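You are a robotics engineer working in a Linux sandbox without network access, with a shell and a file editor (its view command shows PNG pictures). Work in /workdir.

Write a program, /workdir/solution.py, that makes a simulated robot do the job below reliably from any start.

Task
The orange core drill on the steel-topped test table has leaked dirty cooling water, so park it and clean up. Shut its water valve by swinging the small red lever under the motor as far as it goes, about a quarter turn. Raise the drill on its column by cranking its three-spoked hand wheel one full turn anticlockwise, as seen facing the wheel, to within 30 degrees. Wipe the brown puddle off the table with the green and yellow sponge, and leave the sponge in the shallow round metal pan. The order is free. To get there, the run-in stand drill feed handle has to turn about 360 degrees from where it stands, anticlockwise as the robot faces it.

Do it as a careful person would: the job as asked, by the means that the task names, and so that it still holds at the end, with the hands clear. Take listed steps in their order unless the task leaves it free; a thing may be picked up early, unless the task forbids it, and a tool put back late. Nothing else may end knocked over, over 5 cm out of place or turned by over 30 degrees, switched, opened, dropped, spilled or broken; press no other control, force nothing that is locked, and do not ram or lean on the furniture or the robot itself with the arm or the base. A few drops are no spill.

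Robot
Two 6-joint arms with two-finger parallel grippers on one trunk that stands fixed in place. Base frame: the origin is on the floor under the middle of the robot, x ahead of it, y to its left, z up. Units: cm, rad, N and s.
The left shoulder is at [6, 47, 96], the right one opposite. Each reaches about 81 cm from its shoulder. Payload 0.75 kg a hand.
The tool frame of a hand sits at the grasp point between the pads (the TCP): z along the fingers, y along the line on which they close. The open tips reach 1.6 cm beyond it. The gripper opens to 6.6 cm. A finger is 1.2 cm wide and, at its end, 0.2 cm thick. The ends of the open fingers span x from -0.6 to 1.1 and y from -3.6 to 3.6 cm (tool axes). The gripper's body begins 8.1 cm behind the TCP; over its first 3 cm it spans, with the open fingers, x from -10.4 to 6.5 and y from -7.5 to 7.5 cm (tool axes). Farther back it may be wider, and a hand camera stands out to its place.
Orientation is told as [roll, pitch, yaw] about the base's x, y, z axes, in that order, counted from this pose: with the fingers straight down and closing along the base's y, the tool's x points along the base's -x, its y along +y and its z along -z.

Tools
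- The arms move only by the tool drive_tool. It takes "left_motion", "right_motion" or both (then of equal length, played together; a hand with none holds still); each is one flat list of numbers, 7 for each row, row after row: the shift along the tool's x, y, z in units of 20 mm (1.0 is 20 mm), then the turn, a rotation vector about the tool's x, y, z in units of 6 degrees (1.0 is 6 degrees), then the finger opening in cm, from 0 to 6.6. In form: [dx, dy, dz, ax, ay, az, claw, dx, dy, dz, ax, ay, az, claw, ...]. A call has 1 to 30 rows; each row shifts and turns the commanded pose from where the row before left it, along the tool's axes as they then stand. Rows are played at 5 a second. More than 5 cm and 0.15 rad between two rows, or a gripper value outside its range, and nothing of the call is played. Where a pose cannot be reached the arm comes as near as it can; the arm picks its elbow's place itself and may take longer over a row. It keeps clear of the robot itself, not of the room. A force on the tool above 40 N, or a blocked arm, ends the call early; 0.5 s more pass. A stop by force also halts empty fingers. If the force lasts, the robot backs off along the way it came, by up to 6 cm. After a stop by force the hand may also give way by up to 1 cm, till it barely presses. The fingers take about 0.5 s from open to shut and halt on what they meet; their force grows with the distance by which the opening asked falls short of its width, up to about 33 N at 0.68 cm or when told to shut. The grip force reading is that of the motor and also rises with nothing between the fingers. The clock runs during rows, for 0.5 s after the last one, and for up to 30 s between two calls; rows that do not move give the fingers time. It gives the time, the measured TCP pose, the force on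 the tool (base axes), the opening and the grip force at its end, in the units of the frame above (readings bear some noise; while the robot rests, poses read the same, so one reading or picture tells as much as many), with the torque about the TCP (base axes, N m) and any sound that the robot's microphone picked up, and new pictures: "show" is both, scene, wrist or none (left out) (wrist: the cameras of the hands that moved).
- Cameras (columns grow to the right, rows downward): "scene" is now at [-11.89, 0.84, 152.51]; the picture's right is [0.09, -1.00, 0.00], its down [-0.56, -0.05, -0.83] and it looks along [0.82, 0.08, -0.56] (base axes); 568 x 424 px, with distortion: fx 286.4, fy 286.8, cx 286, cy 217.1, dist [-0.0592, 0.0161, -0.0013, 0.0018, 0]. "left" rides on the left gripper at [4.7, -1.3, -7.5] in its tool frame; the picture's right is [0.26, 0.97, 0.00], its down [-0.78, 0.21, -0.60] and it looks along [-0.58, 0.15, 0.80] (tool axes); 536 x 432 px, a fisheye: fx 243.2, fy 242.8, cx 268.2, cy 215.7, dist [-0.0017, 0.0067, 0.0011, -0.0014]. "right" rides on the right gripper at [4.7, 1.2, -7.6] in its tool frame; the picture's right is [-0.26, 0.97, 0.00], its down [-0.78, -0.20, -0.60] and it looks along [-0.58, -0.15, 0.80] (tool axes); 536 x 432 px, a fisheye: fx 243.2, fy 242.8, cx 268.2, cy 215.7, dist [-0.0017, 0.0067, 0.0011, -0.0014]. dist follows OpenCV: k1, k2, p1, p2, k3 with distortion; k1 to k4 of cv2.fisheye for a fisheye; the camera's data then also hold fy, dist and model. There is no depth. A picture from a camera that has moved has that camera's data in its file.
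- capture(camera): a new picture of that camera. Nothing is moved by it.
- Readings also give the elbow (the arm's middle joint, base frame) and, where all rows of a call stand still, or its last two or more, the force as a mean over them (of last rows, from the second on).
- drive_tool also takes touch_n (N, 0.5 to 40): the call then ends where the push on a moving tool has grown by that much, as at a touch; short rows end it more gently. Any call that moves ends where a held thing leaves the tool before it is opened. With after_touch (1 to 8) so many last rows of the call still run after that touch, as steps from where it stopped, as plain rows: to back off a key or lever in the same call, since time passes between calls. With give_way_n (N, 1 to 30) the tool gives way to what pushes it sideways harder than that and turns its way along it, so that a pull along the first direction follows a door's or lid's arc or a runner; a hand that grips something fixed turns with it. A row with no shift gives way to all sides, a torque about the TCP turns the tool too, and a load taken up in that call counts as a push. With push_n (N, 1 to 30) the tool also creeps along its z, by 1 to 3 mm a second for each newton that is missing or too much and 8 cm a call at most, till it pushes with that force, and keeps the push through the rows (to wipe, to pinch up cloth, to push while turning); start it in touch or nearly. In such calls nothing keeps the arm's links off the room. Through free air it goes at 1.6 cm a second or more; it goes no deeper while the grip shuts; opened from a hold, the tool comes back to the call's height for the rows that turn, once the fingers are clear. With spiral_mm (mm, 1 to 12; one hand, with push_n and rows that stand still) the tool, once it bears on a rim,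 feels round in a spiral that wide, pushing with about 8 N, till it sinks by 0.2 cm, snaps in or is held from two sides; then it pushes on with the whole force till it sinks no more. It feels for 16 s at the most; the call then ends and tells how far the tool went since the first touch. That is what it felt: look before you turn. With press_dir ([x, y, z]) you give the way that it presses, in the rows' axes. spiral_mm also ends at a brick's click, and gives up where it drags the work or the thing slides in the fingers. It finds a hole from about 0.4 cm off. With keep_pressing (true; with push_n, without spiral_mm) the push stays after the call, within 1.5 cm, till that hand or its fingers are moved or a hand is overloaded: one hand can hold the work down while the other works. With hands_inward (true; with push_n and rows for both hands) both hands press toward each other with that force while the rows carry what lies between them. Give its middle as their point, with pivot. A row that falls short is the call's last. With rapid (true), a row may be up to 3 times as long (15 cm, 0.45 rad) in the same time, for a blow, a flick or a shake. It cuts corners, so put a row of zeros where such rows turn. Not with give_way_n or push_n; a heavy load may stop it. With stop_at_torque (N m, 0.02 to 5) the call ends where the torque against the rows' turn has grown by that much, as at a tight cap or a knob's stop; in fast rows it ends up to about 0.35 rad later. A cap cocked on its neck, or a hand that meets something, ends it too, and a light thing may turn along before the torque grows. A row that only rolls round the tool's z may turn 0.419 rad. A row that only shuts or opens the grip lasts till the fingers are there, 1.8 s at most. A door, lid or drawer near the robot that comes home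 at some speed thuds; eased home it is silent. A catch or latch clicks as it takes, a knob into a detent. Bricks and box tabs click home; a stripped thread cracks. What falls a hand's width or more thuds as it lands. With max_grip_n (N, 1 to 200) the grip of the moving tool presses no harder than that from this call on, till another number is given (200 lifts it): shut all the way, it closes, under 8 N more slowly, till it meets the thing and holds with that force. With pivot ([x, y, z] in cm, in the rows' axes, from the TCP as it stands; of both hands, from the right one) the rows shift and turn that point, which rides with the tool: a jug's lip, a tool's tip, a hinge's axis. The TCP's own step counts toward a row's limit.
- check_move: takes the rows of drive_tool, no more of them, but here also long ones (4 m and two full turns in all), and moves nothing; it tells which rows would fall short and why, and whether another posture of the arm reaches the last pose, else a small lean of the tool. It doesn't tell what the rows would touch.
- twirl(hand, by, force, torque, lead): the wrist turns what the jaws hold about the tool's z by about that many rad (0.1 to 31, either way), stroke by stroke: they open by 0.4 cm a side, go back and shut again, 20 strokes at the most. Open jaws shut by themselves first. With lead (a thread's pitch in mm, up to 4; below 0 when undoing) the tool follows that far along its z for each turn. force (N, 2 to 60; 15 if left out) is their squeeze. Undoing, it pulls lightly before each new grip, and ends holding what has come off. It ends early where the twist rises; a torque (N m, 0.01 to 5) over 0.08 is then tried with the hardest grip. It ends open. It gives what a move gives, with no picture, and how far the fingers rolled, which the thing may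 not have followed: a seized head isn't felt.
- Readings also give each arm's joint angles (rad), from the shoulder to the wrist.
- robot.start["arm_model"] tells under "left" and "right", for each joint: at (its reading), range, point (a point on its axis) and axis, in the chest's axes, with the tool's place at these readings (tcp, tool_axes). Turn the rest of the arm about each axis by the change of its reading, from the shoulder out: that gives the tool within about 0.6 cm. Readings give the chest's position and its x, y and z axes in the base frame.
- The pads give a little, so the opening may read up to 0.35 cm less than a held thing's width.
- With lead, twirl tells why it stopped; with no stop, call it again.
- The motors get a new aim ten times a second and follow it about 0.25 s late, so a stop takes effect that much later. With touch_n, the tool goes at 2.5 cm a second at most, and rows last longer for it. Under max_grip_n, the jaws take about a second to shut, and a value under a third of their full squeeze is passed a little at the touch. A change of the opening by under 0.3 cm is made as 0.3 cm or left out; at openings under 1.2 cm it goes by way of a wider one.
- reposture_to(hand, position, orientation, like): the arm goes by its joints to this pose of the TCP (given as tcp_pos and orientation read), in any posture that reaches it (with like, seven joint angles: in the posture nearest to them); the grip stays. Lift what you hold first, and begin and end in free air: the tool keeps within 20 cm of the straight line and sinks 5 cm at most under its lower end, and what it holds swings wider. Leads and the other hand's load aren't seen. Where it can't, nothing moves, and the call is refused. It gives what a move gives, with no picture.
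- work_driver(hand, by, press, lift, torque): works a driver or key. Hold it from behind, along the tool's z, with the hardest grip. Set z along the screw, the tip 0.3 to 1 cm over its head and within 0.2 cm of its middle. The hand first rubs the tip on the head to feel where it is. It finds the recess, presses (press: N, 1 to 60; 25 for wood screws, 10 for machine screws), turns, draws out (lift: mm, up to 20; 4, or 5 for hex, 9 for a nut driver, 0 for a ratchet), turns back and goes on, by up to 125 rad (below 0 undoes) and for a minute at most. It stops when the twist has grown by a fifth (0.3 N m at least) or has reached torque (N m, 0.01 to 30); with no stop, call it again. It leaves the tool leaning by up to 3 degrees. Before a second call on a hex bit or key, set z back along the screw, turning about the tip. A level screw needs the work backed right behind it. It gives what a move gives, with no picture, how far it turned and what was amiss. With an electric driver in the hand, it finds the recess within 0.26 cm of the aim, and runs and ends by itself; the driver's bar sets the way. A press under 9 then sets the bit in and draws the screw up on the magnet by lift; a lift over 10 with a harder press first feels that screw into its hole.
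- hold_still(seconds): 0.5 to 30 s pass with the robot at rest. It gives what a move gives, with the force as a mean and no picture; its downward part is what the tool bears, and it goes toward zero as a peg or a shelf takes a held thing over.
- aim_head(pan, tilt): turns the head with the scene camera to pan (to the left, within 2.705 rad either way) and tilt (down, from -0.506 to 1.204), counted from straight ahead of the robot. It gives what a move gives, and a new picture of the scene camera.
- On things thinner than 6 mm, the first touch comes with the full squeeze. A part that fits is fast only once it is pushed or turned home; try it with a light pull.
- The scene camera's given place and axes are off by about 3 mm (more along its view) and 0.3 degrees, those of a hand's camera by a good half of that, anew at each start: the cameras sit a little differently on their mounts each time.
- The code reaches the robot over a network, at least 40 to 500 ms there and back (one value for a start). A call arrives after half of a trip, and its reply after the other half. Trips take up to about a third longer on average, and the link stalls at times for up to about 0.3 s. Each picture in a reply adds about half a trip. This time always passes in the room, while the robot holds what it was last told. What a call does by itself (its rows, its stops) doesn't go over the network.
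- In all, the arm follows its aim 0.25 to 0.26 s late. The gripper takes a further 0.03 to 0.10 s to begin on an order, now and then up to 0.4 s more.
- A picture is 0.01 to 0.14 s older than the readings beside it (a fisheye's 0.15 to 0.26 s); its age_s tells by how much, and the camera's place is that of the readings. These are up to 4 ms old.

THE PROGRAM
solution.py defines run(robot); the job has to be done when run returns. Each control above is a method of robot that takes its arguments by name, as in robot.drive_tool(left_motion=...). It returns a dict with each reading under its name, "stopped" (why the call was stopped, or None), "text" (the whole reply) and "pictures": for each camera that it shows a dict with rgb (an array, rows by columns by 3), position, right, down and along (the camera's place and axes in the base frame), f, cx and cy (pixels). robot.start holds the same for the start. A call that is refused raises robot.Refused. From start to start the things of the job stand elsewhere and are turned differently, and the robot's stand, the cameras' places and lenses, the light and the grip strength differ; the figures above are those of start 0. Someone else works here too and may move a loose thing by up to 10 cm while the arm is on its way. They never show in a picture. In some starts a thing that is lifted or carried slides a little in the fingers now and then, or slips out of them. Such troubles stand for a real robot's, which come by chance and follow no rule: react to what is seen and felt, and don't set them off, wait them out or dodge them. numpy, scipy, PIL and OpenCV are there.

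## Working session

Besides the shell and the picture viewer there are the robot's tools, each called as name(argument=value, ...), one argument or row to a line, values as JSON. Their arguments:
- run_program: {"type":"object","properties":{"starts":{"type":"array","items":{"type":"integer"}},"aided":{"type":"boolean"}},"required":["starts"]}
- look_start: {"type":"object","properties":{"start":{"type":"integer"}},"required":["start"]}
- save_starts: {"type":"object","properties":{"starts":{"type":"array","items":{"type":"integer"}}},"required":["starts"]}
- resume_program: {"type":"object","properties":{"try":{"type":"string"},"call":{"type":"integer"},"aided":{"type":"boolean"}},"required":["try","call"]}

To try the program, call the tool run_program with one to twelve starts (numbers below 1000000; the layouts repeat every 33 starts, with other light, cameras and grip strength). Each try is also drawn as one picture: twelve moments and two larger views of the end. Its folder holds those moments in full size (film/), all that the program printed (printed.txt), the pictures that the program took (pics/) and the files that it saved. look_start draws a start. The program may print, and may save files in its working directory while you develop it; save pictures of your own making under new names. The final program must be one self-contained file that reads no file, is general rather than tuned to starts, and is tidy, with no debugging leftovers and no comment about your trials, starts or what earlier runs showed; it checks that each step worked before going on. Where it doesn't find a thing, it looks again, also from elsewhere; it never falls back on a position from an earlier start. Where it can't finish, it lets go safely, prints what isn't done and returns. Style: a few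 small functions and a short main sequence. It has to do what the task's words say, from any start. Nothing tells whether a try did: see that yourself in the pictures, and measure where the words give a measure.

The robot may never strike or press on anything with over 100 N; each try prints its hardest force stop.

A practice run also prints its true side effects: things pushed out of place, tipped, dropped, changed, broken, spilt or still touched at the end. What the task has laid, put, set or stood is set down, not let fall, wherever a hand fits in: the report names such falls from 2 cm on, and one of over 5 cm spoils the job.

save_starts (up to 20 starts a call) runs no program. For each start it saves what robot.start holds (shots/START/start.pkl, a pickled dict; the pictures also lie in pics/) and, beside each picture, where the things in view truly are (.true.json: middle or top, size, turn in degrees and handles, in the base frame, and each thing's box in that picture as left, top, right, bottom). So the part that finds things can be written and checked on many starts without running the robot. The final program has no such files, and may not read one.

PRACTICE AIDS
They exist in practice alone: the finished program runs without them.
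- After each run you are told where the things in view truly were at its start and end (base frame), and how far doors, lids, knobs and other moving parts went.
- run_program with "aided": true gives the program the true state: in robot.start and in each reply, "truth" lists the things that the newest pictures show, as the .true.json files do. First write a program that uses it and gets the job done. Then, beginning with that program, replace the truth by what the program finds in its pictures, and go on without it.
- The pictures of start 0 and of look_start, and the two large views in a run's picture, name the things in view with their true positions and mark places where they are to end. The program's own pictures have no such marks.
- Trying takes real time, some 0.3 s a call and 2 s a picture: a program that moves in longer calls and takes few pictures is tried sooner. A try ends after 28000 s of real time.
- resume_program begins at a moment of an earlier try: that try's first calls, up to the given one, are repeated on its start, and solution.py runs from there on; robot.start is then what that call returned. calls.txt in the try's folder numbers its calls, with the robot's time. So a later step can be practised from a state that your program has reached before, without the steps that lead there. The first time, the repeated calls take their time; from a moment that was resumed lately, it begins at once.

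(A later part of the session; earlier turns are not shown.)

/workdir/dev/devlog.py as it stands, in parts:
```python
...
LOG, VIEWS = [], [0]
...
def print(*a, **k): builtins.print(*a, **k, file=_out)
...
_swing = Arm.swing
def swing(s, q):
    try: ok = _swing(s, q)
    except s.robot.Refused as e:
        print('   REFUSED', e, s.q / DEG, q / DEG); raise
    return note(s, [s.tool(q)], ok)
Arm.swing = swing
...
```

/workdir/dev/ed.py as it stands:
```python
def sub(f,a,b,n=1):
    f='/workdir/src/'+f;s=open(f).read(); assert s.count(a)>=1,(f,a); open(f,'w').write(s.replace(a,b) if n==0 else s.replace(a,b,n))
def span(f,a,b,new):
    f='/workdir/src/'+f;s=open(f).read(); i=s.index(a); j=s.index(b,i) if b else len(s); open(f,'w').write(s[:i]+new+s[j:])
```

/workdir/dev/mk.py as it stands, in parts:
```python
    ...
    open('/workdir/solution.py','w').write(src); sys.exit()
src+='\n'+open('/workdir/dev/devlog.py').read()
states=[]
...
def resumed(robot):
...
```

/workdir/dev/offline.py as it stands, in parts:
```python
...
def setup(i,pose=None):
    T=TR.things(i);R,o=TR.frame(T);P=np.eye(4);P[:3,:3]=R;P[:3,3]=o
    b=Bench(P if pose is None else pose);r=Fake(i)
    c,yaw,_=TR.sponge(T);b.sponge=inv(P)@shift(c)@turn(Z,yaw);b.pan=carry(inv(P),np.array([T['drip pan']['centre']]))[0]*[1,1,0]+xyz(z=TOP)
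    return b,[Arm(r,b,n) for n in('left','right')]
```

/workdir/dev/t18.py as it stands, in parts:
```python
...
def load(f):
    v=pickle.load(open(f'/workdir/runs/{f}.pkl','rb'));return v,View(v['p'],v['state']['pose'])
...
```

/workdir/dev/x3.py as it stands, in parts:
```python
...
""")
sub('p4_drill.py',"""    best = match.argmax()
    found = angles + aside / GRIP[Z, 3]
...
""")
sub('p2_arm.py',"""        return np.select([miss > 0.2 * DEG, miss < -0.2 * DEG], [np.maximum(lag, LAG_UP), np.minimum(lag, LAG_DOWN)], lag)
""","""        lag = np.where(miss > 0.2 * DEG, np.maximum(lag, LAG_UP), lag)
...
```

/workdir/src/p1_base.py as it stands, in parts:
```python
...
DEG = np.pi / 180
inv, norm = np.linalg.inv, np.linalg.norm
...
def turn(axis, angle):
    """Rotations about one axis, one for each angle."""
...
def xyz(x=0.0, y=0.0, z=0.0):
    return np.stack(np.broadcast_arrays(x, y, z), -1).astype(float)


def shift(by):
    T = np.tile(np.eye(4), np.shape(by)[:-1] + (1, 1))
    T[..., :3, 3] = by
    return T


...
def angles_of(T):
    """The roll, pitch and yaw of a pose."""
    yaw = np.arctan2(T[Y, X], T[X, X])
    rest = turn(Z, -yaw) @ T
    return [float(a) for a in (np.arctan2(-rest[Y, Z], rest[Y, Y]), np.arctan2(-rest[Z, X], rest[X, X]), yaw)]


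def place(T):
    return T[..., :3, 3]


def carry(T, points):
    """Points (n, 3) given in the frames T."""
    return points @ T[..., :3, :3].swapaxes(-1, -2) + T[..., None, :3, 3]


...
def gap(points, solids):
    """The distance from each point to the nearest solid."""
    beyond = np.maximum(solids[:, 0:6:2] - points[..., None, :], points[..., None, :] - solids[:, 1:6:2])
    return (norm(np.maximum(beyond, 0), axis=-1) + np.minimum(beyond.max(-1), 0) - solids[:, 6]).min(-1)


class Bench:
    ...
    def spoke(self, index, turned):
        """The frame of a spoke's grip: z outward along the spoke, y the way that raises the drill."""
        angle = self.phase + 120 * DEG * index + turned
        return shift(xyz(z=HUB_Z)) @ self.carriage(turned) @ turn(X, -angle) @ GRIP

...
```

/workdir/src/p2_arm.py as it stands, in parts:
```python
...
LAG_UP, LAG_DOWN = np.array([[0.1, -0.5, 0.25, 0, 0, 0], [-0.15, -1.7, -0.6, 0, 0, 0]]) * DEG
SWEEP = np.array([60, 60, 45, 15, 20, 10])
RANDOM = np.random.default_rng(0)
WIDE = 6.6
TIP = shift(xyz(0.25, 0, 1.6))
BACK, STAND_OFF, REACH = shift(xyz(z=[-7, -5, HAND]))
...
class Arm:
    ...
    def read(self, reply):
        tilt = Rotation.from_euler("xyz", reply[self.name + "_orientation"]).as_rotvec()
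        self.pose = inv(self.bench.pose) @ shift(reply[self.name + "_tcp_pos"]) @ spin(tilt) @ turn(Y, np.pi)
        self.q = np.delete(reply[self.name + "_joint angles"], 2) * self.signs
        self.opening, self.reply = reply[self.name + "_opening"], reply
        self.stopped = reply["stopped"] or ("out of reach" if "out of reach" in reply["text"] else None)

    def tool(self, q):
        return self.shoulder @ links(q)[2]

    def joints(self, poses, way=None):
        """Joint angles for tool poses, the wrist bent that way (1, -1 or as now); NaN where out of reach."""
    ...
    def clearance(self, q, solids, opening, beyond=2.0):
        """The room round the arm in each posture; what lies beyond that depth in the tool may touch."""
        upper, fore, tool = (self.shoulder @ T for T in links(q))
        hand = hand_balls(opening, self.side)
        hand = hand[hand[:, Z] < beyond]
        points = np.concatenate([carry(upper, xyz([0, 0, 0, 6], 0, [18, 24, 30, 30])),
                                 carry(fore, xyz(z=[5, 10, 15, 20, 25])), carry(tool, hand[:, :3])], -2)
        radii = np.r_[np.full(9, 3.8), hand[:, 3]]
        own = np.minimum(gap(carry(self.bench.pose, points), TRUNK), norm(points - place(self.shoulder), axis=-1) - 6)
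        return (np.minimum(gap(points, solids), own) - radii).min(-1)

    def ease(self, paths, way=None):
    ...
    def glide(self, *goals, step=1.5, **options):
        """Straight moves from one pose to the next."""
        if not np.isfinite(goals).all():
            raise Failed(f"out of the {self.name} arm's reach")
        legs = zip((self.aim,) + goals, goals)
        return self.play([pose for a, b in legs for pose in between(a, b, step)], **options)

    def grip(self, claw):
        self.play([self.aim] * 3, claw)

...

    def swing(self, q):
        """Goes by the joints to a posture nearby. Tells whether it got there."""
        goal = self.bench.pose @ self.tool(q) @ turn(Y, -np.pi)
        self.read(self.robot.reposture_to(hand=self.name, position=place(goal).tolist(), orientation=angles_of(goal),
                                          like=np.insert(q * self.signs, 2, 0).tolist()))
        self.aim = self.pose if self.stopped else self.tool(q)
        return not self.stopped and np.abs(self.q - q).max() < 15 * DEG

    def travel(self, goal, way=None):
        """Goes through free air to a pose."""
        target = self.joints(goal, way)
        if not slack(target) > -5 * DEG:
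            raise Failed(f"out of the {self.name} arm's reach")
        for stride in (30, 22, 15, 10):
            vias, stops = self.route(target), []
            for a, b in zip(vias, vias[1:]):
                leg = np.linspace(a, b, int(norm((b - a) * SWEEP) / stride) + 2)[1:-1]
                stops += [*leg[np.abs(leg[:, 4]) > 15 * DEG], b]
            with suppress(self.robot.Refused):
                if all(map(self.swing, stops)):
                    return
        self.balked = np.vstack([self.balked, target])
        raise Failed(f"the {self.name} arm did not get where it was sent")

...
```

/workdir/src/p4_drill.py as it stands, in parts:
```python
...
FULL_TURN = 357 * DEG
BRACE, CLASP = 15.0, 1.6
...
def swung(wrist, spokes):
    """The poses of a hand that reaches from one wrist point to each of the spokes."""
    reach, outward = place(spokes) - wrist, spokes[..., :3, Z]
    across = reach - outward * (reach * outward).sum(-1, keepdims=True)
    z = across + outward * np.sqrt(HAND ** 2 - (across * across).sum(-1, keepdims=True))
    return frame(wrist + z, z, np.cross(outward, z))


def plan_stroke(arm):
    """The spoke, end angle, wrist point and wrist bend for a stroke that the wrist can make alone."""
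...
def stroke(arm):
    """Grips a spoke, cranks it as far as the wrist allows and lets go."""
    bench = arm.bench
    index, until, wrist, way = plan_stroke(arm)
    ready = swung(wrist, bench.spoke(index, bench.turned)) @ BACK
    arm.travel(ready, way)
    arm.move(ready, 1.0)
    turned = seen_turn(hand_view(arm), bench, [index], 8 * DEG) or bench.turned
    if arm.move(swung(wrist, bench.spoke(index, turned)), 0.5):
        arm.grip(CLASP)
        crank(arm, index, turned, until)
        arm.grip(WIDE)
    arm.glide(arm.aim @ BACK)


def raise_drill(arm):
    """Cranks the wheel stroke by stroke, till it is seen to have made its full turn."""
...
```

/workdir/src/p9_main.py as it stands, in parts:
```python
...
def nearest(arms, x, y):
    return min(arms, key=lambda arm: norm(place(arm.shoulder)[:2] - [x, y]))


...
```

```bash
cd /workdir; cp -r src src_041; cat > /tmp/ed1.py <<'EOF'
exec(open('/workdir/dev/ed.py').read())
sub('p2_arm.py','''SWEEP = np.array([60, 60, 45, 15, 20, 10])
''','''SWEEP = np.array([60, 60, 45, 15, 20, 10])
UPPER_ARM = np.array([[0, 0, 0, 0, 0, 18, 5.2]])
''')
sub('p2_arm.py','''        return (np.minimum(gap(points, solids), own) - radii).min(-1)
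''','''        folded = gap(carry(inv(upper) @ tool, hand[:, :3]), UPPER_ARM) - hand[:, 3]
        return np.minimum((np.minimum(gap(points, solids), own) - radii).min(-1), folded.min(-1))
''')
span('p2_arm.py','    def swing(self, q):','    def travel(','''    def swing(self, q):
        """Goes to a posture nearby, by the joints or else by rows along the same way. Tells whether it got there."""
        goal = self.bench.pose @ self.tool(q) @ turn(Y, -np.pi)
        try:
            self.read(self.robot.reposture_to(hand=self.name, like=np.insert(q * self.signs, 2, 0).tolist(),
                                              position=place(goal).tolist(), orientation=angles_of(goal)))
            self.aim = self.pose if self.stopped else self.tool(q)
        except self.robot.Refused:
            self.glide(*self.tool(np.linspace(self.q, q, 12)[1:]))
        return not self.stopped and np.abs(self.q - q).max() < 15 * DEG

''')
sub('p2_arm.py','''            with suppress(self.robot.Refused):
                if all(map(self.swing, stops)):
                    return
''','''            if all(map(self.swing, stops)):
                return
''')
sub('p4_drill.py','''        arm.grip(WIDE)
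    arm.glide(arm.aim @ BACK)
''','''        arm.grip(WIDE)
    elif arm.stopped == "out of reach":
        arm.balked = np.vstack([arm.balked, arm.joints(ready, way)])
    arm.glide(arm.aim @ BACK)
''')
EOF
python3 /tmp/ed1.py; python3 - <<'EOF'
s=open('/workdir/dev/devlog.py').read()
s=s.replace('''    try: ok = _swing(s, q)
    except s.robot.Refused as e:
        print('   REFUSED', e, s.q / DEG, q / DEG); raise
''','''    n, q0 = len(LOG), s.q
    ok = _swing(s, q)
    if len(LOG) > n: print('   REFUSED, by rows', ok, q0 / DEG, q / DEG)
''')
open('/workdir/dev/devlog.py','w').write(s)
EOF
cat > dev/t60.py <<'EOF'
exec(open('/workdir/dev/offline.py').read())
seen=set()
for i in range(33):
    b,arms=setup(i);arm=nearest(arms,-25,0);key=tuple(place(arm.shoulder).round())
    if key in seen: continue
    seen.add(key);print(i,arm.name,place(arm.shoulder))
    for ph in (range(0,120,10) if i in(6,28) else (0,40,80)):
        b.phase=ph*DEG;b.turned=0;arm.q=arm.home;out=[]
        try:
            while b.turned<FULL_TURN-12*DEG and len(out)<9:
                index,until,wrist,way=plan_stroke(arm)
                path=swung(wrist,b.spoke(index,np.linspace(b.turned,until,7)));q=arm.joints(path,way)
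                out.append('s%d w%+d %3.0f..%3.0f'%(index,way,(b.phase+120*DEG*index+b.turned)/DEG%360,(b.phase+120*DEG*index+until)/DEG%360))
                b.turned=until;arm.q=q[-1]
        except Failed as e: out.append('FAILED')
        print('  ',ph,' | '.join(out))
EOF
python3 dev/t60.py; python3 dev/t53.py
```

```text
0 right [-69.  -22.8  96. ]
   0 s2 w-1 240..359 | s1 w-1 239..358 | s0 w-1 238..357
   40 s2 w-1 280.. 39 | s1 w-1 279.. 38 | s0 w-1 278.. 37
   80 s1 w-1 200..319 | s0 w-1 199..318 | s2 w-1 198..317
2 right [-69.  -17.8  96. ]
   0 s2 w-1 240..359 | s1 w-1 239..358 | s0 w-1 238..357
   40 s2 w-1 280.. 39 | s1 w-1 279.. 38 | s0 w-1 278.. 37
   80 s1 w-1 200..319 | s0 w-1 199..318 | s2 w-1 198..317
6 right [-32.5  -4.8  96. ]
   0 s2 w-1 240..359 | s2 w-1 359..118 | s2 w+1 118..237
   10 s0 w-1  10..129 | s2 w-1   9..128 | s2 w+1 128..247
   20 s0 w-1  20..109 | s1 w-1 229..  3 | s2 w+1 123..257
   30 s0 w-1  30..119 | s2 w-1 359..133 | s2 w+1 133..234 | s2 w+1 234..250 | s0 w-1  10.. 27
   40 s0 w-1  40..129 | s2 w-1   9..110 | s2 w+1 110..193 | s2 w+1 193..256 | s1 w+1 136..157
   50 s0 w-1  50..110 | s2 w-1 350.. 89 | s0 w+1 209..258 | s2 w+1 138..213 | s0 w-1 333.. 47
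   60 s0 w-1  60..120 | s2 w-1 360.. 99 | s2 w+1  99..198 | s2 w+1 198..247 | s1 w+1 127..177
   70 s2 w+1 310..  9 | s2 w-1   9..109 | s2 w+1 109..208 | s2 w+1 208..257 | s1 w+1 137..187
   80 s2 w+1 320..350 | s2 w-1 350.. 99 | s1 w-1 339.. 88 | s1 w+1  88..197
   90 s2 w+1 330..360 | s2 w-1 360..109 | s0 w-1 229..338 | s2 w-1 218..327
   100 s2 w+1 340.. 10 | s2 w-1  10..119 | s1 w-1 359..108 | s1 w+1 108..217
   110 s1 w-1 230..349 | s0 w-1 229..348 | s1 w+1 108..227
12 right [-64.  -22.8  96. ]
   0 s2 w-1 240..359 | s1 w-1 239..358 | s0 w-1 238..357
   40 s1 w-1 160..279 | s1 w-1 279.. 38 | s0 w-1 278.. 37
   80 s1 w-1 200..319 | s0 w-1 199..318 | s2 w-1 198..317
18 right [-69.  -27.8  96. ]
   0 s2 w-1 240..359 | s1 w-1 239..358 | s0 w-1 238..357
   40 s1 w-1 160..279 | s1 w-1 279.. 38 | s0 w-1 278.. 37
   80 s1 w-1 200..319 | s0 w-1 199..318 | s2 w-1 198..317
20 right [-74.  -22.8  96. ]
   0 s2 w-1 240..359 | s1 w-1 239..358 | s0 w-1 238..357
   40 s2 w-1 280.. 39 | s1 w-1 279.. 38 | s0 w-1 278.. 37
   80 s1 w-1 200..319 | s0 w-1 199..318 | s2 w-1 198..317
28 left [-42.5  48.2  96. ]
   0 s2 w+1 240..359 | s1 w+1 239..358 | s0 w+1 238..357
   10 s2 w+1 250..  9 | s1 w+1 249..  8 | s0 w+1 248..  7
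   20 s2 w+1 260.. 19 | s1 w+1 259.. 18 | s0 w+1 258.. 17
   30 s1 w+1 150..269 | s1 w+1 269.. 28 | s0 w+1 268.. 27
   40 s1 w+1 160..279 | s1 w+1 279.. 38 | s0 w+1 278.. 37
   50 s1 w+1 170..289 | s0 w+1 169..288 | s2 w+1 168..287
   60 s1 w+1 180..299 | s0 w+1 179..298 | s2 w+1 178..297
   70 s1 w+1 190..309 | s0 w+1 189..308 | s2 w+1 188..307
   80 s1 w+1 200..319 | s0 w+1 199..318 | s2 w+1 198..317
   90 s1 w+1 210..329 | s0 w+1 209..328 | s2 w+1 208..327
   100 s1 w+1 220..339 | s0 w+1 219..338 | s2 w+1 218..337
   110 s1 w+1 230..349 | s0 w+1 229..348 | s2 w+1 228..347
0 right [-69.  -22.8  96. ] [ -0.  -0. -15.] 1 spare 24 room 3.1 look 4.7 [  27.   37.   88. -123.   53.  -43.]
2 right [-69.  -17.8  96. ] [ -0.  -0. -15.] 1 spare 28 room 3.1 look 4.7 [  21.   34.   94. -131.   51.  -36.]
6 right [-32.5  -4.8  96. ] [ -0. -15.  30.] 1 spare 20 room 2.2 look 1.9 [-105.   21.  155.   91.  105.    4.]
12 right [-64.  -22.8  96. ] [ -0.  -0. -15.] 1 spare 32 room 3.1 look 4.7 [  30.   31.  101. -124.   58.  -38.]
18 right [-69.  -27.8  96. ] [-0. -0.  0.] 1 spare 26 room 2.2 look 3.6 [  25.   35.   93. -142.   44.  -29.]
20 right [-74.  -22.8  96. ] [-0. -0.  0.] 1 spare 18 room 2.2 look 3.6 [  17.   39.   84. -151.   37.  -24.]
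28 left [-42.5  48.2  96. ] [ -0.  -0. -15.] 1 spare 11 room 3.0 look 4.7 [-27.  46.  72. 107.  62.  58.]
```

```bash
cd /workdir; grep -n "" runs/041_start72/log.txt | sed -n 1,90p | cut -c1-200
```

```text
1:   > seen_turn -0.9
2:      view 1 scene scene_view<raise_drill<carry_out wheel 0
3:   > seen_turn -0.4
4:  3.2 r travel<stroke<rais n1 [-11.3  22.7 114.7] lag [-0.3 -0.2  0.9] F [7 7 7] op 6.6 [  5 -27 108   4  59 -11] wheel 0 
5:   REFUSED it found no way there; nothing moved [  5.4 -26.9 108.1   4.1  59.4 -10.8] [ 16.2 -46.4 143.1  13.7 -41.1 -32.9]
6:  5.4 r travel<stroke<rais n1 [-10.1  25.7 116.9] lag [-0.3 -0.3  1. ] F [7 9 6] op 6.6 [  7 -33 123  10  23 -22] wheel 0 
7:  6.9 r travel<stroke<rais n1 [-10.4  22.7 121.3] lag [-0.3 -0.4  0.8] F [5 8 5] op 6.6 [  9 -40 138  17 -15 -34] wheel 0 
8:   REFUSED it found no way there; nothing moved [  8.7 -40.4 137.7  16.5 -14.8 -34.2] [ 10.2 -48.9 152.7  19.8 -52.9 -43.2]
9:  8.3 r travel<stroke<rais n1 [-12.6  17.9 125.1] lag [-0.3 -0.5  0.5] F [7 7 4] op 6.6 [ 11 -47 145  20 -36 -36] wheel 0 
10:  9.5 r travel<stroke<rais n1 [-15.7  10.3 127.6] lag [-0.3 -0.4  0.3] F [4 7 5] op 6.6 [ 14 -55 154  22 -59 -37] wheel 0 
11: 10.7 r travel<stroke<rais n1 [-19.2   1.6 127.5] lag [-0.2 -0.3  0.1] F [7 5 4] op 6.6 [ 17 -63 162  26 -81 -40] wheel 0 
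12: 11.8 r travel<stroke<rais n1 [-16.9  -0.4 121.1] lag [ 0.1  0.1 -0.2] F [-5 -7  9] op 6.6 [ 10 -58 171  31 -91 -47] wheel 0 
13:      view 2 right hand_view<stroke<raise_drill<carry_out wheel 0
14:   > seen_turn 9.5
15: 13.9 r move<stroke<raise_ n7 [-12.3   2.5 125.9] lag [0.2 0.2 0.4] F [-11  -2  -5] op 6.6 [-15 -53 159  12 -69 -33] wheel 0 
16: 15.5 r grip<stroke<raise_ n3 [-12.3   2.5 126. ] lag [0.2 0.2 0.3] F [-11  -8  -1] op 2.1 [-16 -53 159  12 -69 -32] wheel 0 
17: 18.2 r crank<stroke<raise n12 [-12.4   7.  125.4] lag [ 0.6  3.3 -4. ] F [-2 -4  2] op 2.1 [-16 -53 158  -1 -61 -37] wheel -15 STOP 11 : F at 50 N 
18: 19.7 r crank<stroke<raise n11 [-12.4   7.6 125.1] lag [ 0.8  5.3 -7.2] F [-4 -4  4] op 2.1 [-17 -53 158  -4 -59 -37] wheel -18 STOP 5 : F at 53 N 
19: 21.1 r crank<stroke<raise n11 [-12.5   8.5 124.7] lag [ 0.8  4.7 -7.2] F [-5 -2  0] op 2.2 [-15 -53 158  -5 -57 -39] wheel -21 STOP 5 : F at 53 N 
20: 22.8 r crank<stroke<raise n11 [-12.5   9.1 124.3] lag [ 0.9  4.5 -7.5] F [-7 -2  3] op 2.2 [-16 -53 157  -7 -55 -39] wheel -24 STOP 6 : F at 44 N 
21: 24.3 r crank<stroke<raise n11 [-12.5  10.  123.6] lag [ 0.9  3.8 -7.4] F [-6 -3  0] op 2.2 [-15 -53 158 -10 -53 -40] wheel -28 STOP 5 : F at 43 N 
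22: 25.9 r crank<stroke<raise n11 [-12.5  10.3 123.3] lag [ 0.9  3.9 -8.1] F [-7  0  0] op 2.2 [-15 -53 158 -11 -52 -40] wheel -29 STOP 6 : F at 42 N 
23: 27.4 r crank<stroke<raise n11 [-12.5  10.8 122.8] lag [ 0.9  3.6 -8. ] F [-5  4  0] op 2.2 [-15 -53 158 -13 -51 -41] wheel -32 STOP 5 : F at 44 N 
24: 28.9 r crank<stroke<raise n11 [-12.5  11.  122.6] lag [ 0.9  3.5 -8.2] F [-4 -2  0] op 2.2 [-16 -53 158 -15 -50 -39] wheel -33 STOP 5 : F at 43 N 
25: 30.5 r crank<stroke<raise n11 [-12.5  11.5 122.1] lag [ 0.8  3.1 -8.1] F [-4 -2  0] op 2.2 [-15 -53 158 -15 -49 -42] wheel -36 STOP 5 : F at 44 N 
26: 32.2 r crank<stroke<raise n11 [-12.4  12.3 121.2] lag [ 0.8  2.4 -7.7] F [-3  2  1] op 2.2 [-14 -53 158 -17 -46 -43] wheel -40 STOP 6 : F at 44 N 
27: 33.8 r crank<stroke<raise n11 [-12.4  12.7 120.6] lag [ 0.8  2.3 -8.3] F [-6 -5  0] op 2.2 [-15 -53 158 -20 -45 -43] wheel -43 STOP 6 : F at 44 N 
28: 35.5 r crank<stroke<raise n11 [-12.4  13.2 119.8] lag [ 0.8  1.9 -7.9] F [-8  0  2] op 2.2 [-15 -53 158 -24 -43 -42] wheel -46 STOP 6 : F at 44 N 
29: 37.2 r crank<stroke<raise n11 [-12.4  13.8 118.9] lag [ 0.8  1.4 -7.9] F [1 1 1] op 2.2 [-14 -53 158 -25 -41 -44] wheel -51 STOP 6 : F at 43 N 
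30: 39.0 r crank<stroke<raise n11 [-12.4  14.2 118.1] lag [ 0.7  1.1 -8. ] F [-4 -3  1] op 2.2 [-15 -53 158 -28 -40 -44] wheel -54 STOP 6 : F at 42 N 
31: 40.7 r crank<stroke<raise n11 [-12.4  14.2 117.7] lag [ 0.7  1.1 -8.5] F [-5 -4  2] op 2.2 [-15 -54 158 -30 -38 -42] wheel -56 STOP 5 : F at 44 N 
32: 42.2 r crank<stroke<raise n11 [-12.4  14.3 117.3] lag [ 0.7  0.9 -8.3] F [-6  1  0] op 2.2 [-14 -54 158 -30 -36 -43] wheel -58 STOP 5 : F at 44 N 
33: 44.4 r crank<stroke<raise n11 [-12.3  15.1 115.6] lag [ 0.6  0.1 -7.1] F [-2  4  1] op 2.2 [-15 -53 158 -37 -35 -44] wheel -65 STOP 8 : F at 41 N 
34: 46.1 r crank<stroke<raise n11 [-12.3  15.4 114.4] lag [ 0.6 -0.4 -7.5] F [-5  3  3] op 2.2 [-15 -53 158 -41 -33 -43] wheel -71 STOP 6 : F at 40 N 
35: 48.9 r crank<stroke<raise n11 [-12.1  15.5 109. ] lag [ 0.4 -0.7 -3.2] F [ 7 15 25] op 2.2 [-15 -53 158 -65 -23 -37] wheel -95 
36: 51.5 r crank<stroke<raise n10 [-11.8  13.6 104. ] lag [-0.3 -0.4 -2.6] F [ 6 -7 22] op 2.2 [ -16  -53  158 -106  -18  -13] wheel -119 
37: 52.7 r crank<stroke<raise n3 [-12.   13.5 104.2] lag [0.2 0.1 0.9] F [ 2  4 -5] op 2.2 [ -17  -53  158 -111  -19   -8] wheel -119 
38: 54.1 r grip<stroke<raise_ n3 [-11.8  13.5 104.9] lag [-0.1  0.1  0.2] F [ 0  7 -2] op 6.6 [ -17  -53  157 -109  -19   -8] wheel -119 
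39: 56.0 r stroke<raise_drill n5 [-16.2   8.6 107.2] lag [-0.1  0.1  0.2] F [ 4 -4 -6] op 6.6 [ -61  -72  156 -113  -67   -7] wheel -119 
40:      view 3 scene scene_view<raise_drill<carry_out wheel -119
41:   > seen_turn 118.0
42: 57.3 r travel<stroke<rais n1 [-17.4  10.  107.5] lag [-0.   0.1  0.1] F [-1 -3  5] op 6.6 [ -57  -72  156 -112  -68   -7] wheel -119 
43: 59.0 r travel<stroke<rais n1 [-25.4  14.4 120.3] lag [ 0.4 -0.  -0. ] F [-9 -4  4] op 6.6 [-35 -69 160 -64 -74 -22] wheel -119 
44: 60.7 r travel<stroke<rais n1 [-25.7   6.3 128.2] lag [ 0.5  0.2 -0.1] F [-6 -6  4] op 6.6 [-12 -65 163 -16 -79 -38] wheel -119 
45: 62.5 r travel<stroke<rais n1 [-16.9  -0.9 123.9] lag [ 0.2  0.3 -0.2] F [ -3 -11   8] op 6.6 [ 10 -62 166  32 -84 -51] wheel -119 
46:      view 4 right hand_view<stroke<raise_drill<carry_out wheel -119
47:   > seen_turn 129.4
48: 64.5 r move<stroke<raise_ n7 [-12.4   2.4 128.9] lag [0.2 0.2 0.3] F [-10  -3  -6] op 6.6 [-14 -55 154  14 -62 -35] wheel -119 
49: 66.1 r grip<stroke<raise_ n3 [-12.3   2.2 129. ] lag [0.1 0.4 0.3] F [-1 -6 -4] op 2.1 [-15 -55 154  14 -62 -35] wheel -119 
50: 68.6 r crank<stroke<raise n12 [-12.5   6.4 128.4] lag [ 0.9  4.  -4.1] F [-3 -3  1] op 2.2 [-16 -55 153   1 -54 -37] wheel -134 STOP 10 : F at 52 N 
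51: 71.6 r crank<stroke<raise n11 [-12.6  11.6 125.1] lag [ 1.2  1.1 -3.8] F [-1 -2  1] op 2.2 [-14 -55 152 -16 -42 -39] wheel -156 STOP 11 : F at 45 N 
52: 73.1 r crank<stroke<raise n11 [-12.6  12.  124.7] lag [ 1.2  2.8 -8.4] F [ 0 -1  1] op 2.2 [-14 -55 152 -18 -41 -38] wheel -158 STOP 5 : F at 43 N 
53: 74.7 r crank<stroke<raise n11 [-12.6  12.8 123.7] lag [ 1.2  2.1 -7.9] F [-5 -1  1] op 2.2 [-14 -55 152 -21 -38 -39] wheel -163 STOP 6 : F at 44 N 
54: 76.2 r crank<stroke<raise n11 [-12.6  13.1 123.3] lag [ 1.2  2.1 -8.5] F [-2  1  3] op 2.2 [-15 -55 152 -25 -37 -36] wheel -165 STOP 5 : F at 44 N 
55: 77.6 r crank<stroke<raise n11 [-12.6  13.2 123. ] lag [ 1.1  2.  -8.5] F [1 8 8] op 2.2 [-15 -55 152 -27 -37 -36] wheel -166 STOP 5 : F at 42 N 
56: 79.2 r crank<stroke<raise n11 [-12.6  13.7 122.5] lag [ 1.2  1.5 -8.4] F [-2  2 -1] op 2.2 [-13 -55 152 -25 -35 -40] wheel -169 STOP 5 : F at 42 N 
57: 80.7 r crank<stroke<raise n11 [-12.6  14.  121.8] lag [ 1.1  1.3 -8.3] F [-3 -1  1] op 2.2 [-14 -55 152 -31 -34 -37] wheel -172 STOP 5 : F at 43 N 
58: 82.2 r crank<stroke<raise n11 [-12.6  14.2 121.3] lag [ 1.1  1.1 -8.5] F [-2  3  2] op 2.2 [-14 -55 152 -32 -33 -37] wheel -174 STOP 5 : F at 42 N 
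59: 83.8 r crank<stroke<raise n11 [-12.6  14.6 120.5] lag [ 1.1  0.7 -8.1] F [2 0 0] op 2.2 [-13 -55 152 -34 -31 -38] wheel -178 STOP 6 : F at 42 N 
60: 85.2 r crank<stroke<raise n11 [-12.6  14.9 119.8] lag [ 1.1  0.4 -8.1] F [2 3 4] op 2.2 [-14 -55 153 -40 -31 -34] wheel -181 STOP 5 : F at 42 N 
61: 87.4 r crank<stroke<raise n11 [-12.6  15.5 117.8] lag [ 1.  -0.3 -6.9] F [-1 -1  0] op 2.2 [-13 -55 153 -47 -27 -33] wheel -190 STOP 8 : F at 41 N 
62: 90.2 r crank<stroke<raise n11 [-12.4  15.6 111.8] lag [ 0.7 -0.6 -2.6] F [ 9 20 21] op 2.2 [-14 -55 153 -84 -20 -17] wheel -216 
63: 92.9 r crank<stroke<raise n10 [-12.1  13.9 107.2] lag [ 0.1 -0.3 -2.2] F [ 3  7 20] op 2.2 [ -15  -55  153 -124  -20    7] wheel -238 
64: 94.1 r crank<stroke<raise n3 [-12.3  13.8 107.3] lag [0.1 0.1 0.9] F [-2  8 -9] op 2.2 [ -15  -55  152 -129  -22   12] wheel -238 
65: 95.9 r grip<stroke<raise_ n3 [-12.1  13.8 107.7] lag [-0.1  0.   0.5] F [ 0  0 -3] op 6.6 [ -15  -55  152 -129  -22   13] wheel -238 
66: 97.5 r stroke<raise_drill n5 [-16.5   8.8 110. ] lag [-0.1  0.2  0.4] F [ 3 -1 -6] op 6.6 [ -60  -71  151 -116  -68   -2] wheel -238 
67:      view 5 scene scene_view<raise_drill<carry_out wheel -238
68:   > seen_turn 236.4
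69: 99.5 r travel<stroke<rais n1 [-19.3  11.6 107. ] lag [ 0.1  0.1 -0.2] F [-8 -3  5] op 6.6 [ -45  -66  151 -121  -70   -7] wheel -238 
70:100.5 r travel<stroke<rais n1 [-22.9  13.6 103.7] lag [ 0.1  0.1 -0.2] F [-6 -6  6] op 6.6 [ -31  -59  151 -127  -71  -12] wheel -238 
71:102.5 r travel<stroke<rais n1 [-16.5  12.8 128. ] lag [-0.4 -0.3  0.9] F [ 2  2 -5] op 6.6 [-19 -64 142 -67 -27 -54] wheel -238 
72:104.4 r travel<stroke<rais n1 [-16.4   7.1 130.7] lag [-0.4 -0.2  0.6] F [ 3  4 -7] op 6.6 [  4 -70 131 -41  20 -65] wheel -238 
73:105.9 r travel<stroke<rais n1 [-17.7   4.2 129.4] lag [-0.3 -0.3  0.7] F [ 3  3 -6] op 6.6 [ -8 -74 128 -11  32 -90] wheel -238 
74:107.1 r travel<stroke<rais n1 [-16.3   4.9 121.9] lag [ 0.3  0.3 -0.4] F [-5 -3  2] op 6.6 [ -15  -74  133    0   41 -105] wheel -238 
75:108.3 r travel<stroke<rais n1 [-16.2   6.5 115.1] lag [ 0.3  0.  -0.4] F [-5 -2  2] op 6.6 [ -22  -73  139   16   46 -122] wheel -238 
76:109.5 r travel<stroke<rais n1 [-16.5   8.3 111.2] lag [ 0.3 -0.  -0.1] F [-7  3  3] op 6.6 [ -46  -71  146   49   59 -158] wheel -238 
77:      view 6 right hand_view<stroke<raise_drill<carry_out wheel -238
78:   > seen_turn 241.9
79:111.5 r move<stroke<raise_ n7 [-11.7  11.9 106.7] lag [ 0.2  0.2 -0.1] F [-5 -5  3] op 6.6 [ -15  -55  149   25   28 -137] wheel -238 
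80:112.3 r move<stroke<raise_ n1 [-11.5  12.  106.9] lag [0.1 0.2 0.2] F [-6 -3  2] op 6.6 [ -15  -55  149   25   27 -138] wheel -238 
81:113.9 r grip<stroke<raise_ n3 [-11.4  12.4 107.5] lag [ 0.  -0.2 -0.4] F [ 9 12  6] op 2.1 [ -15  -55  148   28   26 -139] wheel -238 
82:116.7 r crank<stroke<raise n11 [-11.1   7.8 103.7] lag [-0.6 -0.7 -1.9] F [23 15 16] op 2.1 [ -15  -55  148    1   36 -136] wheel -266 
83:119.8 r crank<stroke<raise n10 [-11.1   2.6 102.5] lag [-0.6 -1.2 -1.8] F [28 15 16] op 2.1 [ -14  -56  147  -19   48 -138] wheel -290 
84:122.4 r crank<stroke<raise n10 [-11.3  -3.3 102.7] lag [-0.6 -1.6 -0.9] F [15 12  8] op 2.1 [ -14  -56  147  -35   59 -144] wheel -314 
85:125.0 r crank<stroke<raise n10 [-11.4  -9.1 105.4] lag [-0.6 -1.7  0.2] F [ 5 21  4] op 2.0 [ -14  -56  147  -53   69 -153] wheel -338 
86:127.6 r crank<stroke<raise n10 [-11.4 -12.5 109. ] lag [-0.7 -1.5  0.9] F [ 5 16 -1] op 2.0 [ -14  -55  148  -67   75 -158] wheel -355 
87:128.6 r crank<stroke<raise n2 [-11.4 -12.4 109.1] lag [-0.  -0.1  0.9] F [  6  -8 -17] op 2.0 [ -14  -55  147  -66   75 -159] wheel -355 
88:130.1 r grip<stroke<raise_ n3 [-11.5 -12.5 109.3] lag [ 0.1 -0.   0.7] F [ 1  2 -5] op 6.6 [ -14  -55  147  -66   76 -160] wheel -355 
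89:131.7 r stroke<raise_drill n5 [-16.1  -8.4 112.3] lag [0.1 0.3 0.4] F [  0 -10  -7] op 6.6 [  28  -55  141  -66  116 -147] wheel -355 
90:      view 7 scene scene_view<raise_drill<carry_out wheel -355
```

```bash
cd /workdir; sed -n 1,20p runs/041_start72/calls.txt | cut -c1-150; cat dev/e19.py | head -30; python3 - <<'EOF'
import pickle
L=pickle.load(open('/workdir/runs/041_start72/log.pkl','rb'))
for e in [e for e in L if e['r']['stopped']][:2]: print(e['r']['text'][:900]); print()
EOF
```

```text
1 0.8 s capture
2 3.2 s reposture_to
3 5.4 s reposture_to
4 6.9 s reposture_to
5 8.3 s reposture_to
6 9.5 s reposture_to
7 10.7 s reposture_to
8 11.8 s reposture_to
9 11.9 s capture
10 13.9 s drive_tool
11 15.5 s drive_tool
12 18.2 s drive_tool
13 19.7 s drive_tool
14 21.1 s drive_tool
15 22.8 s drive_tool
16 24.3 s drive_tool
17 25.9 s drive_tool
18 27.4 s drive_tool
19 28.9 s drive_tool
20 30.5 s drive_tool
clock: 18.2
left_tcp_pos: [30.08, 47.02, 115.76]
left_orientation: [0.0, 0.009, -0.002]
left_force: [-0.9, 0.6, 0.4]
left_ft_torque: [-0.03, 0.06, -0.01]
left_opening: 6.6
left_grip_force: 0.1
left_joint angles: [-0.002, -0.333, 0.0, 1.585, 0.0, 1.901, -0.003]
left_elbow: [1.79, 47.02, 126.31]
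right_tcp_pos: [27.97, -52.93, 125.36]
right_orientation: [-2.59, -0.579, 2.045]
right_force: [-3.7, -1.5, 2.4]
right_ft_torque: [-0.04, 0.44, 0.08]
right_opening: 2.15
right_grip_force: 26.9
right_joint angles: [-0.281, -0.918, 0.0, 2.752, -0.023, -1.058, -0.644]
right_elbow: [-13.39, -41.4, 118.91]
right joints allow a turn about the tool's z of: [3.665, -2.443]
chest position: [-0.02, 0.01, 96.01]
chest axes: [[1.0, 0.0, 0.0001], [0.0, 1.0, 0.0], [-0.0001, 0.0, 1.0]]
head pan, tilt: [-0.787, 0.684]
stops so far: 1, the hardest at 50 N
stopped in row 11 (right hand): the force on the tool passed 

clock: 19.7
left_tcp_pos: [30.09, 47.02, 115.76]
left_orientation: [0.0, 0.009, -0.002]
left_force: [-0.5, 0.1, -0.2]
left_ft_torque: [-0.02, 0.05, -0.03]
left_opening: 6.6
left_grip_force: 0.1
left_joint angles: [-0.002, -0.333, 0.0, 1.585, 0.0, 1.901, -0.003]
left_elbow: [1.79, 47.02, 126.31]
right_tcp_pos: [28.37, -52.47, 125.11]
right_orientation: [-2.538, -0.562, 2.017]
right_force: [-5.7, 0.0, 3.9]
right_ft_torque: [-0.07, 0.48, 0.13]
right_opening: 2.15
right_grip_force: 27.2
right_joint angles: [-0.288, -0.922, 0.0, 2.751, -0.065, -1.031, -0.648]
right_elbow: [-13.49, -41.19, 118.89]
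right joints allow a turn about the tool's z of: [3.665, -2.269]
chest position: [-0.01, 0.01, 96.01]
chest axes: [[1.0, 0.0, 0.0], [0.0, 1.0, 0.0], [0.0, 0.0, 1.0]]
head pan, tilt: [-0.787, 0.684]
stops so far: 2, the hardest at 53 N
stopped in row 5 (right hand): the force on the tool passed its li
```

```bash
cd /workdir; cat > dev/e22.py <<'EOF'
def crank(arm, index, turned, until):
    bench, lead, stalls = arm.bench, 2 * DEG, 0
    wrist = place(arm.pose @ inv(REACH))
    while turned < until - 3 * DEG and stalls < 4 and arm.opening > 0.8:
        angles = np.linspace(turned, min(turned + 24 * DEG, until), 6)[1:]
        forces = BRACE * bench.spoke(index, angles)[:, :3, Y]
        ran = arm.glide(*map(arm.straining, swung(wrist, bench.spoke(index, angles + lead)), forces), step=1.8)
        near = turned + np.arange(-30, 60, 0.5) * DEG
        now = near[norm(place(bench.spoke(index, near)) - place(arm.pose), axis=1).argmin()]
        lead = min(lead + 0.7 * (angles[-1] - now), 14 * DEG) if ran else lead
        stalls = 0 if now > turned + 2 * DEG else stalls + 1
        bench.turned = turned = now
        print('grip', arm.reply['right_grip_force'], arm.reply['text'].split('limit')[-1][:200] if not ran else '')
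        if not ran: arm.grip(2.3)
    arm.glide(shift(xyz(z=1)) @ arm.pose)
def run(robot):
    bench, arms = resumed(robot); arm = arms[1]
    arm.claw = CLASP
    crank(arm, 2, 9.5 * DEG, 119 * DEG)
    arm.grip(WIDE); arm.glide(arm.aim @ BACK)
EOF
python3 - <<'EOF'
import pickle
L=pickle.load(open('/workdir/runs/041_start72/log.pkl','rb'))
print({k:v for k,v in L[10]['state'].items() if k in('phase','turned')})
EOF
python3 dev/mk.py e22.py 041_start72 11
```

```text
{'phase': np.float64(-0.015959343851909183), 'turned': np.float64(0.4363323129985835)}
```

```bash
cd /workdir; sed -i 's/crank(arm, 2, 9.5/crank(arm, 0, 9.5/' dev/e22.py; python3 dev/mk.py e22.py 041_start72 11
```

```text
(no output)
```

resume_program(
  try="041_start72",
  call=11,
  aided=true,
)

```text
start 72: the program ran to its end; ended at 35 s after 9 calls; force stops 1, the hardest at 48 N; side effects: sponge was laid on the spill, not wiped over it; picture: runs/042_start72/film.png
truly, at the start (base frame, cm): run-in stand drill water valve middle [25.3, -71.3, 92.1], turned to 80.0 degrees (shut 0.0, open 80.0); run-in stand drill feed handle middle [26.2, -60.4, 108.5], turned to 0.1 degrees (shut 0.0, open 360.0); sponge middle [61.3, -22.1, 73.6]; drip pan middle [52.7, -13.1, 73.5], turned -135.0 degrees; run-in stand drill carriage lock middle [40.0, -59.0, 109.0], turned to 0.0 degrees (shut 0.0, open 180.0); run-in stand drill carriage middle [27.4, -71.6, 110.5], slid to -0.0 (shut 0.0, open 26.0); run-in stand drill plug middle [55.7, -50.1, 86.0], turned -135.0 degrees; run-in stand drill cord middle [46.6, -67.5, 84.8]; run-in stand drill spindle middle [22.6, -76.4, 88.0], turned to 0.0 degrees (shut 0.0, open 360.0)
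truly, at the end (base frame, cm): run-in stand drill feed handle middle [26.2, -60.4, 111.4], turned to -119.8 degrees (shut 0.0, open 360.0); sponge middle [61.3, -22.1, 73.6]; drip pan middle [52.7, -13.1, 73.5], turned -135.0 degrees; run-in stand drill carriage lock middle [40.0, -59.0, 111.9], turned to -0.0 degrees (shut 0.0, open 180.0); run-in stand drill carriage middle [27.4, -71.6, 113.5], slid to 2.93 (shut 0.0, open 26.0); run-in stand drill switch middle [31.2, -68.2, 126.2], turned to -25.0 degrees (shut -25.0, open 25.0); run-in stand drill cord middle [45.4, -67.3, 86.1]; run-in stand drill plug middle [55.7, -50.1, 86.0], turned -135.0 degrees
truly, parts that move: run-in stand drill water valve turns from 0 (shut) to 80 (open) degrees: 80 at the start, 80 to 80 on the way, 80 at the end; run-in stand drill feed handle turns from 0 (shut) to 360 (open) degrees: 0.1 at the start, -120 to 0.1 on the way, -119.8 at the end; run-in stand drill carriage lock turns from 0 (shut) to 180 (open) degrees: 0 at the start, 0 to 0 on the way, -0 at the end; run-in stand drill carriage slides from 0 (shut) to 260 (open) mm: -0 at the start, -0 to 29.3 on the way, 29.3 at the end; run-in stand drill spindle turns from 0 (shut) to 360 (open) degrees: 0 at the start, 0 to 0 on the way, 0 at the end; run-in stand volts dial turns from 0 (shut) to 180 (open) degrees: 0 at the start, 0 to 0 on the way, 0 at the end; run-in stand drill switch turns from -25 (shut) to 25 (open) degrees: -25 at the start, -25 to -25 on the way, -25 at the end
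```

```bash
cd /workdir; cut -c1-220 runs/042_start72/log.txt
```

```text
 17.7 r crank              n12 [-12.3   6.8 125.2] lag [ 0.5  3.6 -3.8] F [-2 -4  1] op 2.1 [-16 -52 158  -1 -61 -36] sp [-10.5  52.4  73.6] 79 STOP 11 : F at 48 N 
grip 24.4  at 48 N (the readings are from after the stop); the commanded pose is now the measured one
 19.6 r grip<crank         n3 [-12.3   6.7 125.3] lag [ 0.   0.1 -0. ] F [-3  1 -1] op 2.2 [-16 -52 158   0 -61 -36] sp [-10.5  52.4  73.6] 79 
 22.4 r crank              n11 [-12.   11.7 120.9] lag [ 0.3  1.2 -2.6] F [ 0 -5 21] op 2.6 [-16 -52 158 -16 -48 -42] sp [-10.5  52.4  73.6] 79 
grip 11.1 
 25.0 r crank              n10 [-11.9  14.6 115.6] lag [ 0.2  0.5 -3.1] F [ 3  1 24] op 2.6 [-16 -52 158 -34 -36 -45] sp [-10.5  52.4  73.6] 79 
grip 11.4 
 27.6 r crank              n10 [-11.8  15.3 109.7] lag [ 0.1 -0.1 -2.8] F [ 6  8 21] op 2.6 [-16 -52 159 -59 -25 -39] sp [-10.5  52.4  73.6] 79 
grip 11.3 
 30.3 r crank              n10 [-11.5  13.4 103.7] lag [-0.5 -0.  -2.1] F [14 -1 18] op 2.5 [ -16  -52  159 -105  -17  -11] sp [-10.5  52.4  73.6] 79 
grip 9.1 
 32.1 r crank              n3 [-11.5  13.3 104.1] lag [0.  0.2 0.6] F [ 1  7 -6] op 2.3 [ -17  -53  158 -113  -18   -4] sp [-10.5  52.4  73.6] 79 
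 33.5 r grip               n3 [-11.5  13.3 104.1] lag [-0.   0.2  0.6] F [-1  6 -5] op 6.6 [ -17  -53  157 -113  -18   -3] sp [-10.5  52.4  73.6] 79 
 35.0 r                    n5 [-16.    8.6 106.6] lag [-0.1  0.1  0.5] F [ 4  0 -7] op 6.6 [ -54  -72  157 -117  -60   -2] sp [-10.5  52.4  73.6] 79 
```

```bash
cd /workdir; python3 - <<'EOF'
import pickle,glob,numpy as np
cr=[];em=[];st={}
for run in sorted(glob.glob('runs/0[34]*')):
    try: L=pickle.load(open(run+'/log.pkl','rb'))
    except Exception: continue
    for e in L:
        op=e['r'][e['h']+'_opening']
        if e['who'].startswith('crank') and e.get('claw')==1.6:
            cr.append(op)
            if e['r']['stopped']: st[run]=st.get(run,0)+1
        if e['who'].startswith(('grip<nudge','grip<rake','grip<lay')) and e.get('claw',6.6)<6: em.append(op-e['claw'])
print(len(cr),np.quantile(cr,[0,.01,.05,.5,.95,1]));print(len(em),np.quantile(em,[0,.05,.5,.95,1]));print(st)
EOF
```

```text
587 [1.71   1.7558 1.83   2.15   2.227  2.25  ]
42 [-0.04   -0.0295  0.      0.0295  0.04  ]
{'runs/030_start2': 1, 'runs/030_start26': 2, 'runs/030_start9': 1, 'runs/036_start34': 2, 'runs/036_start36': 2, 'runs/036_start39': 1, 'runs/036_start40': 5, 'runs/036_start41': 1, 'runs/036_start44': 1, 'runs/036_start61': 5, 'runs/037_start171': 8, 'runs/037_start193': 6, 'runs/037_start203': 5, 'runs/037_start215': 3, 'runs/037_start219': 1, 'runs/037_start229': 1, 'runs/041_start171': 23, 'runs/041_start51': 5, 'runs/041_start53': 15, 'runs/041_start72': 30, 'runs/041_start86': 10, 'runs/041_start94': 8, 'runs/042_start72': 1}
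```

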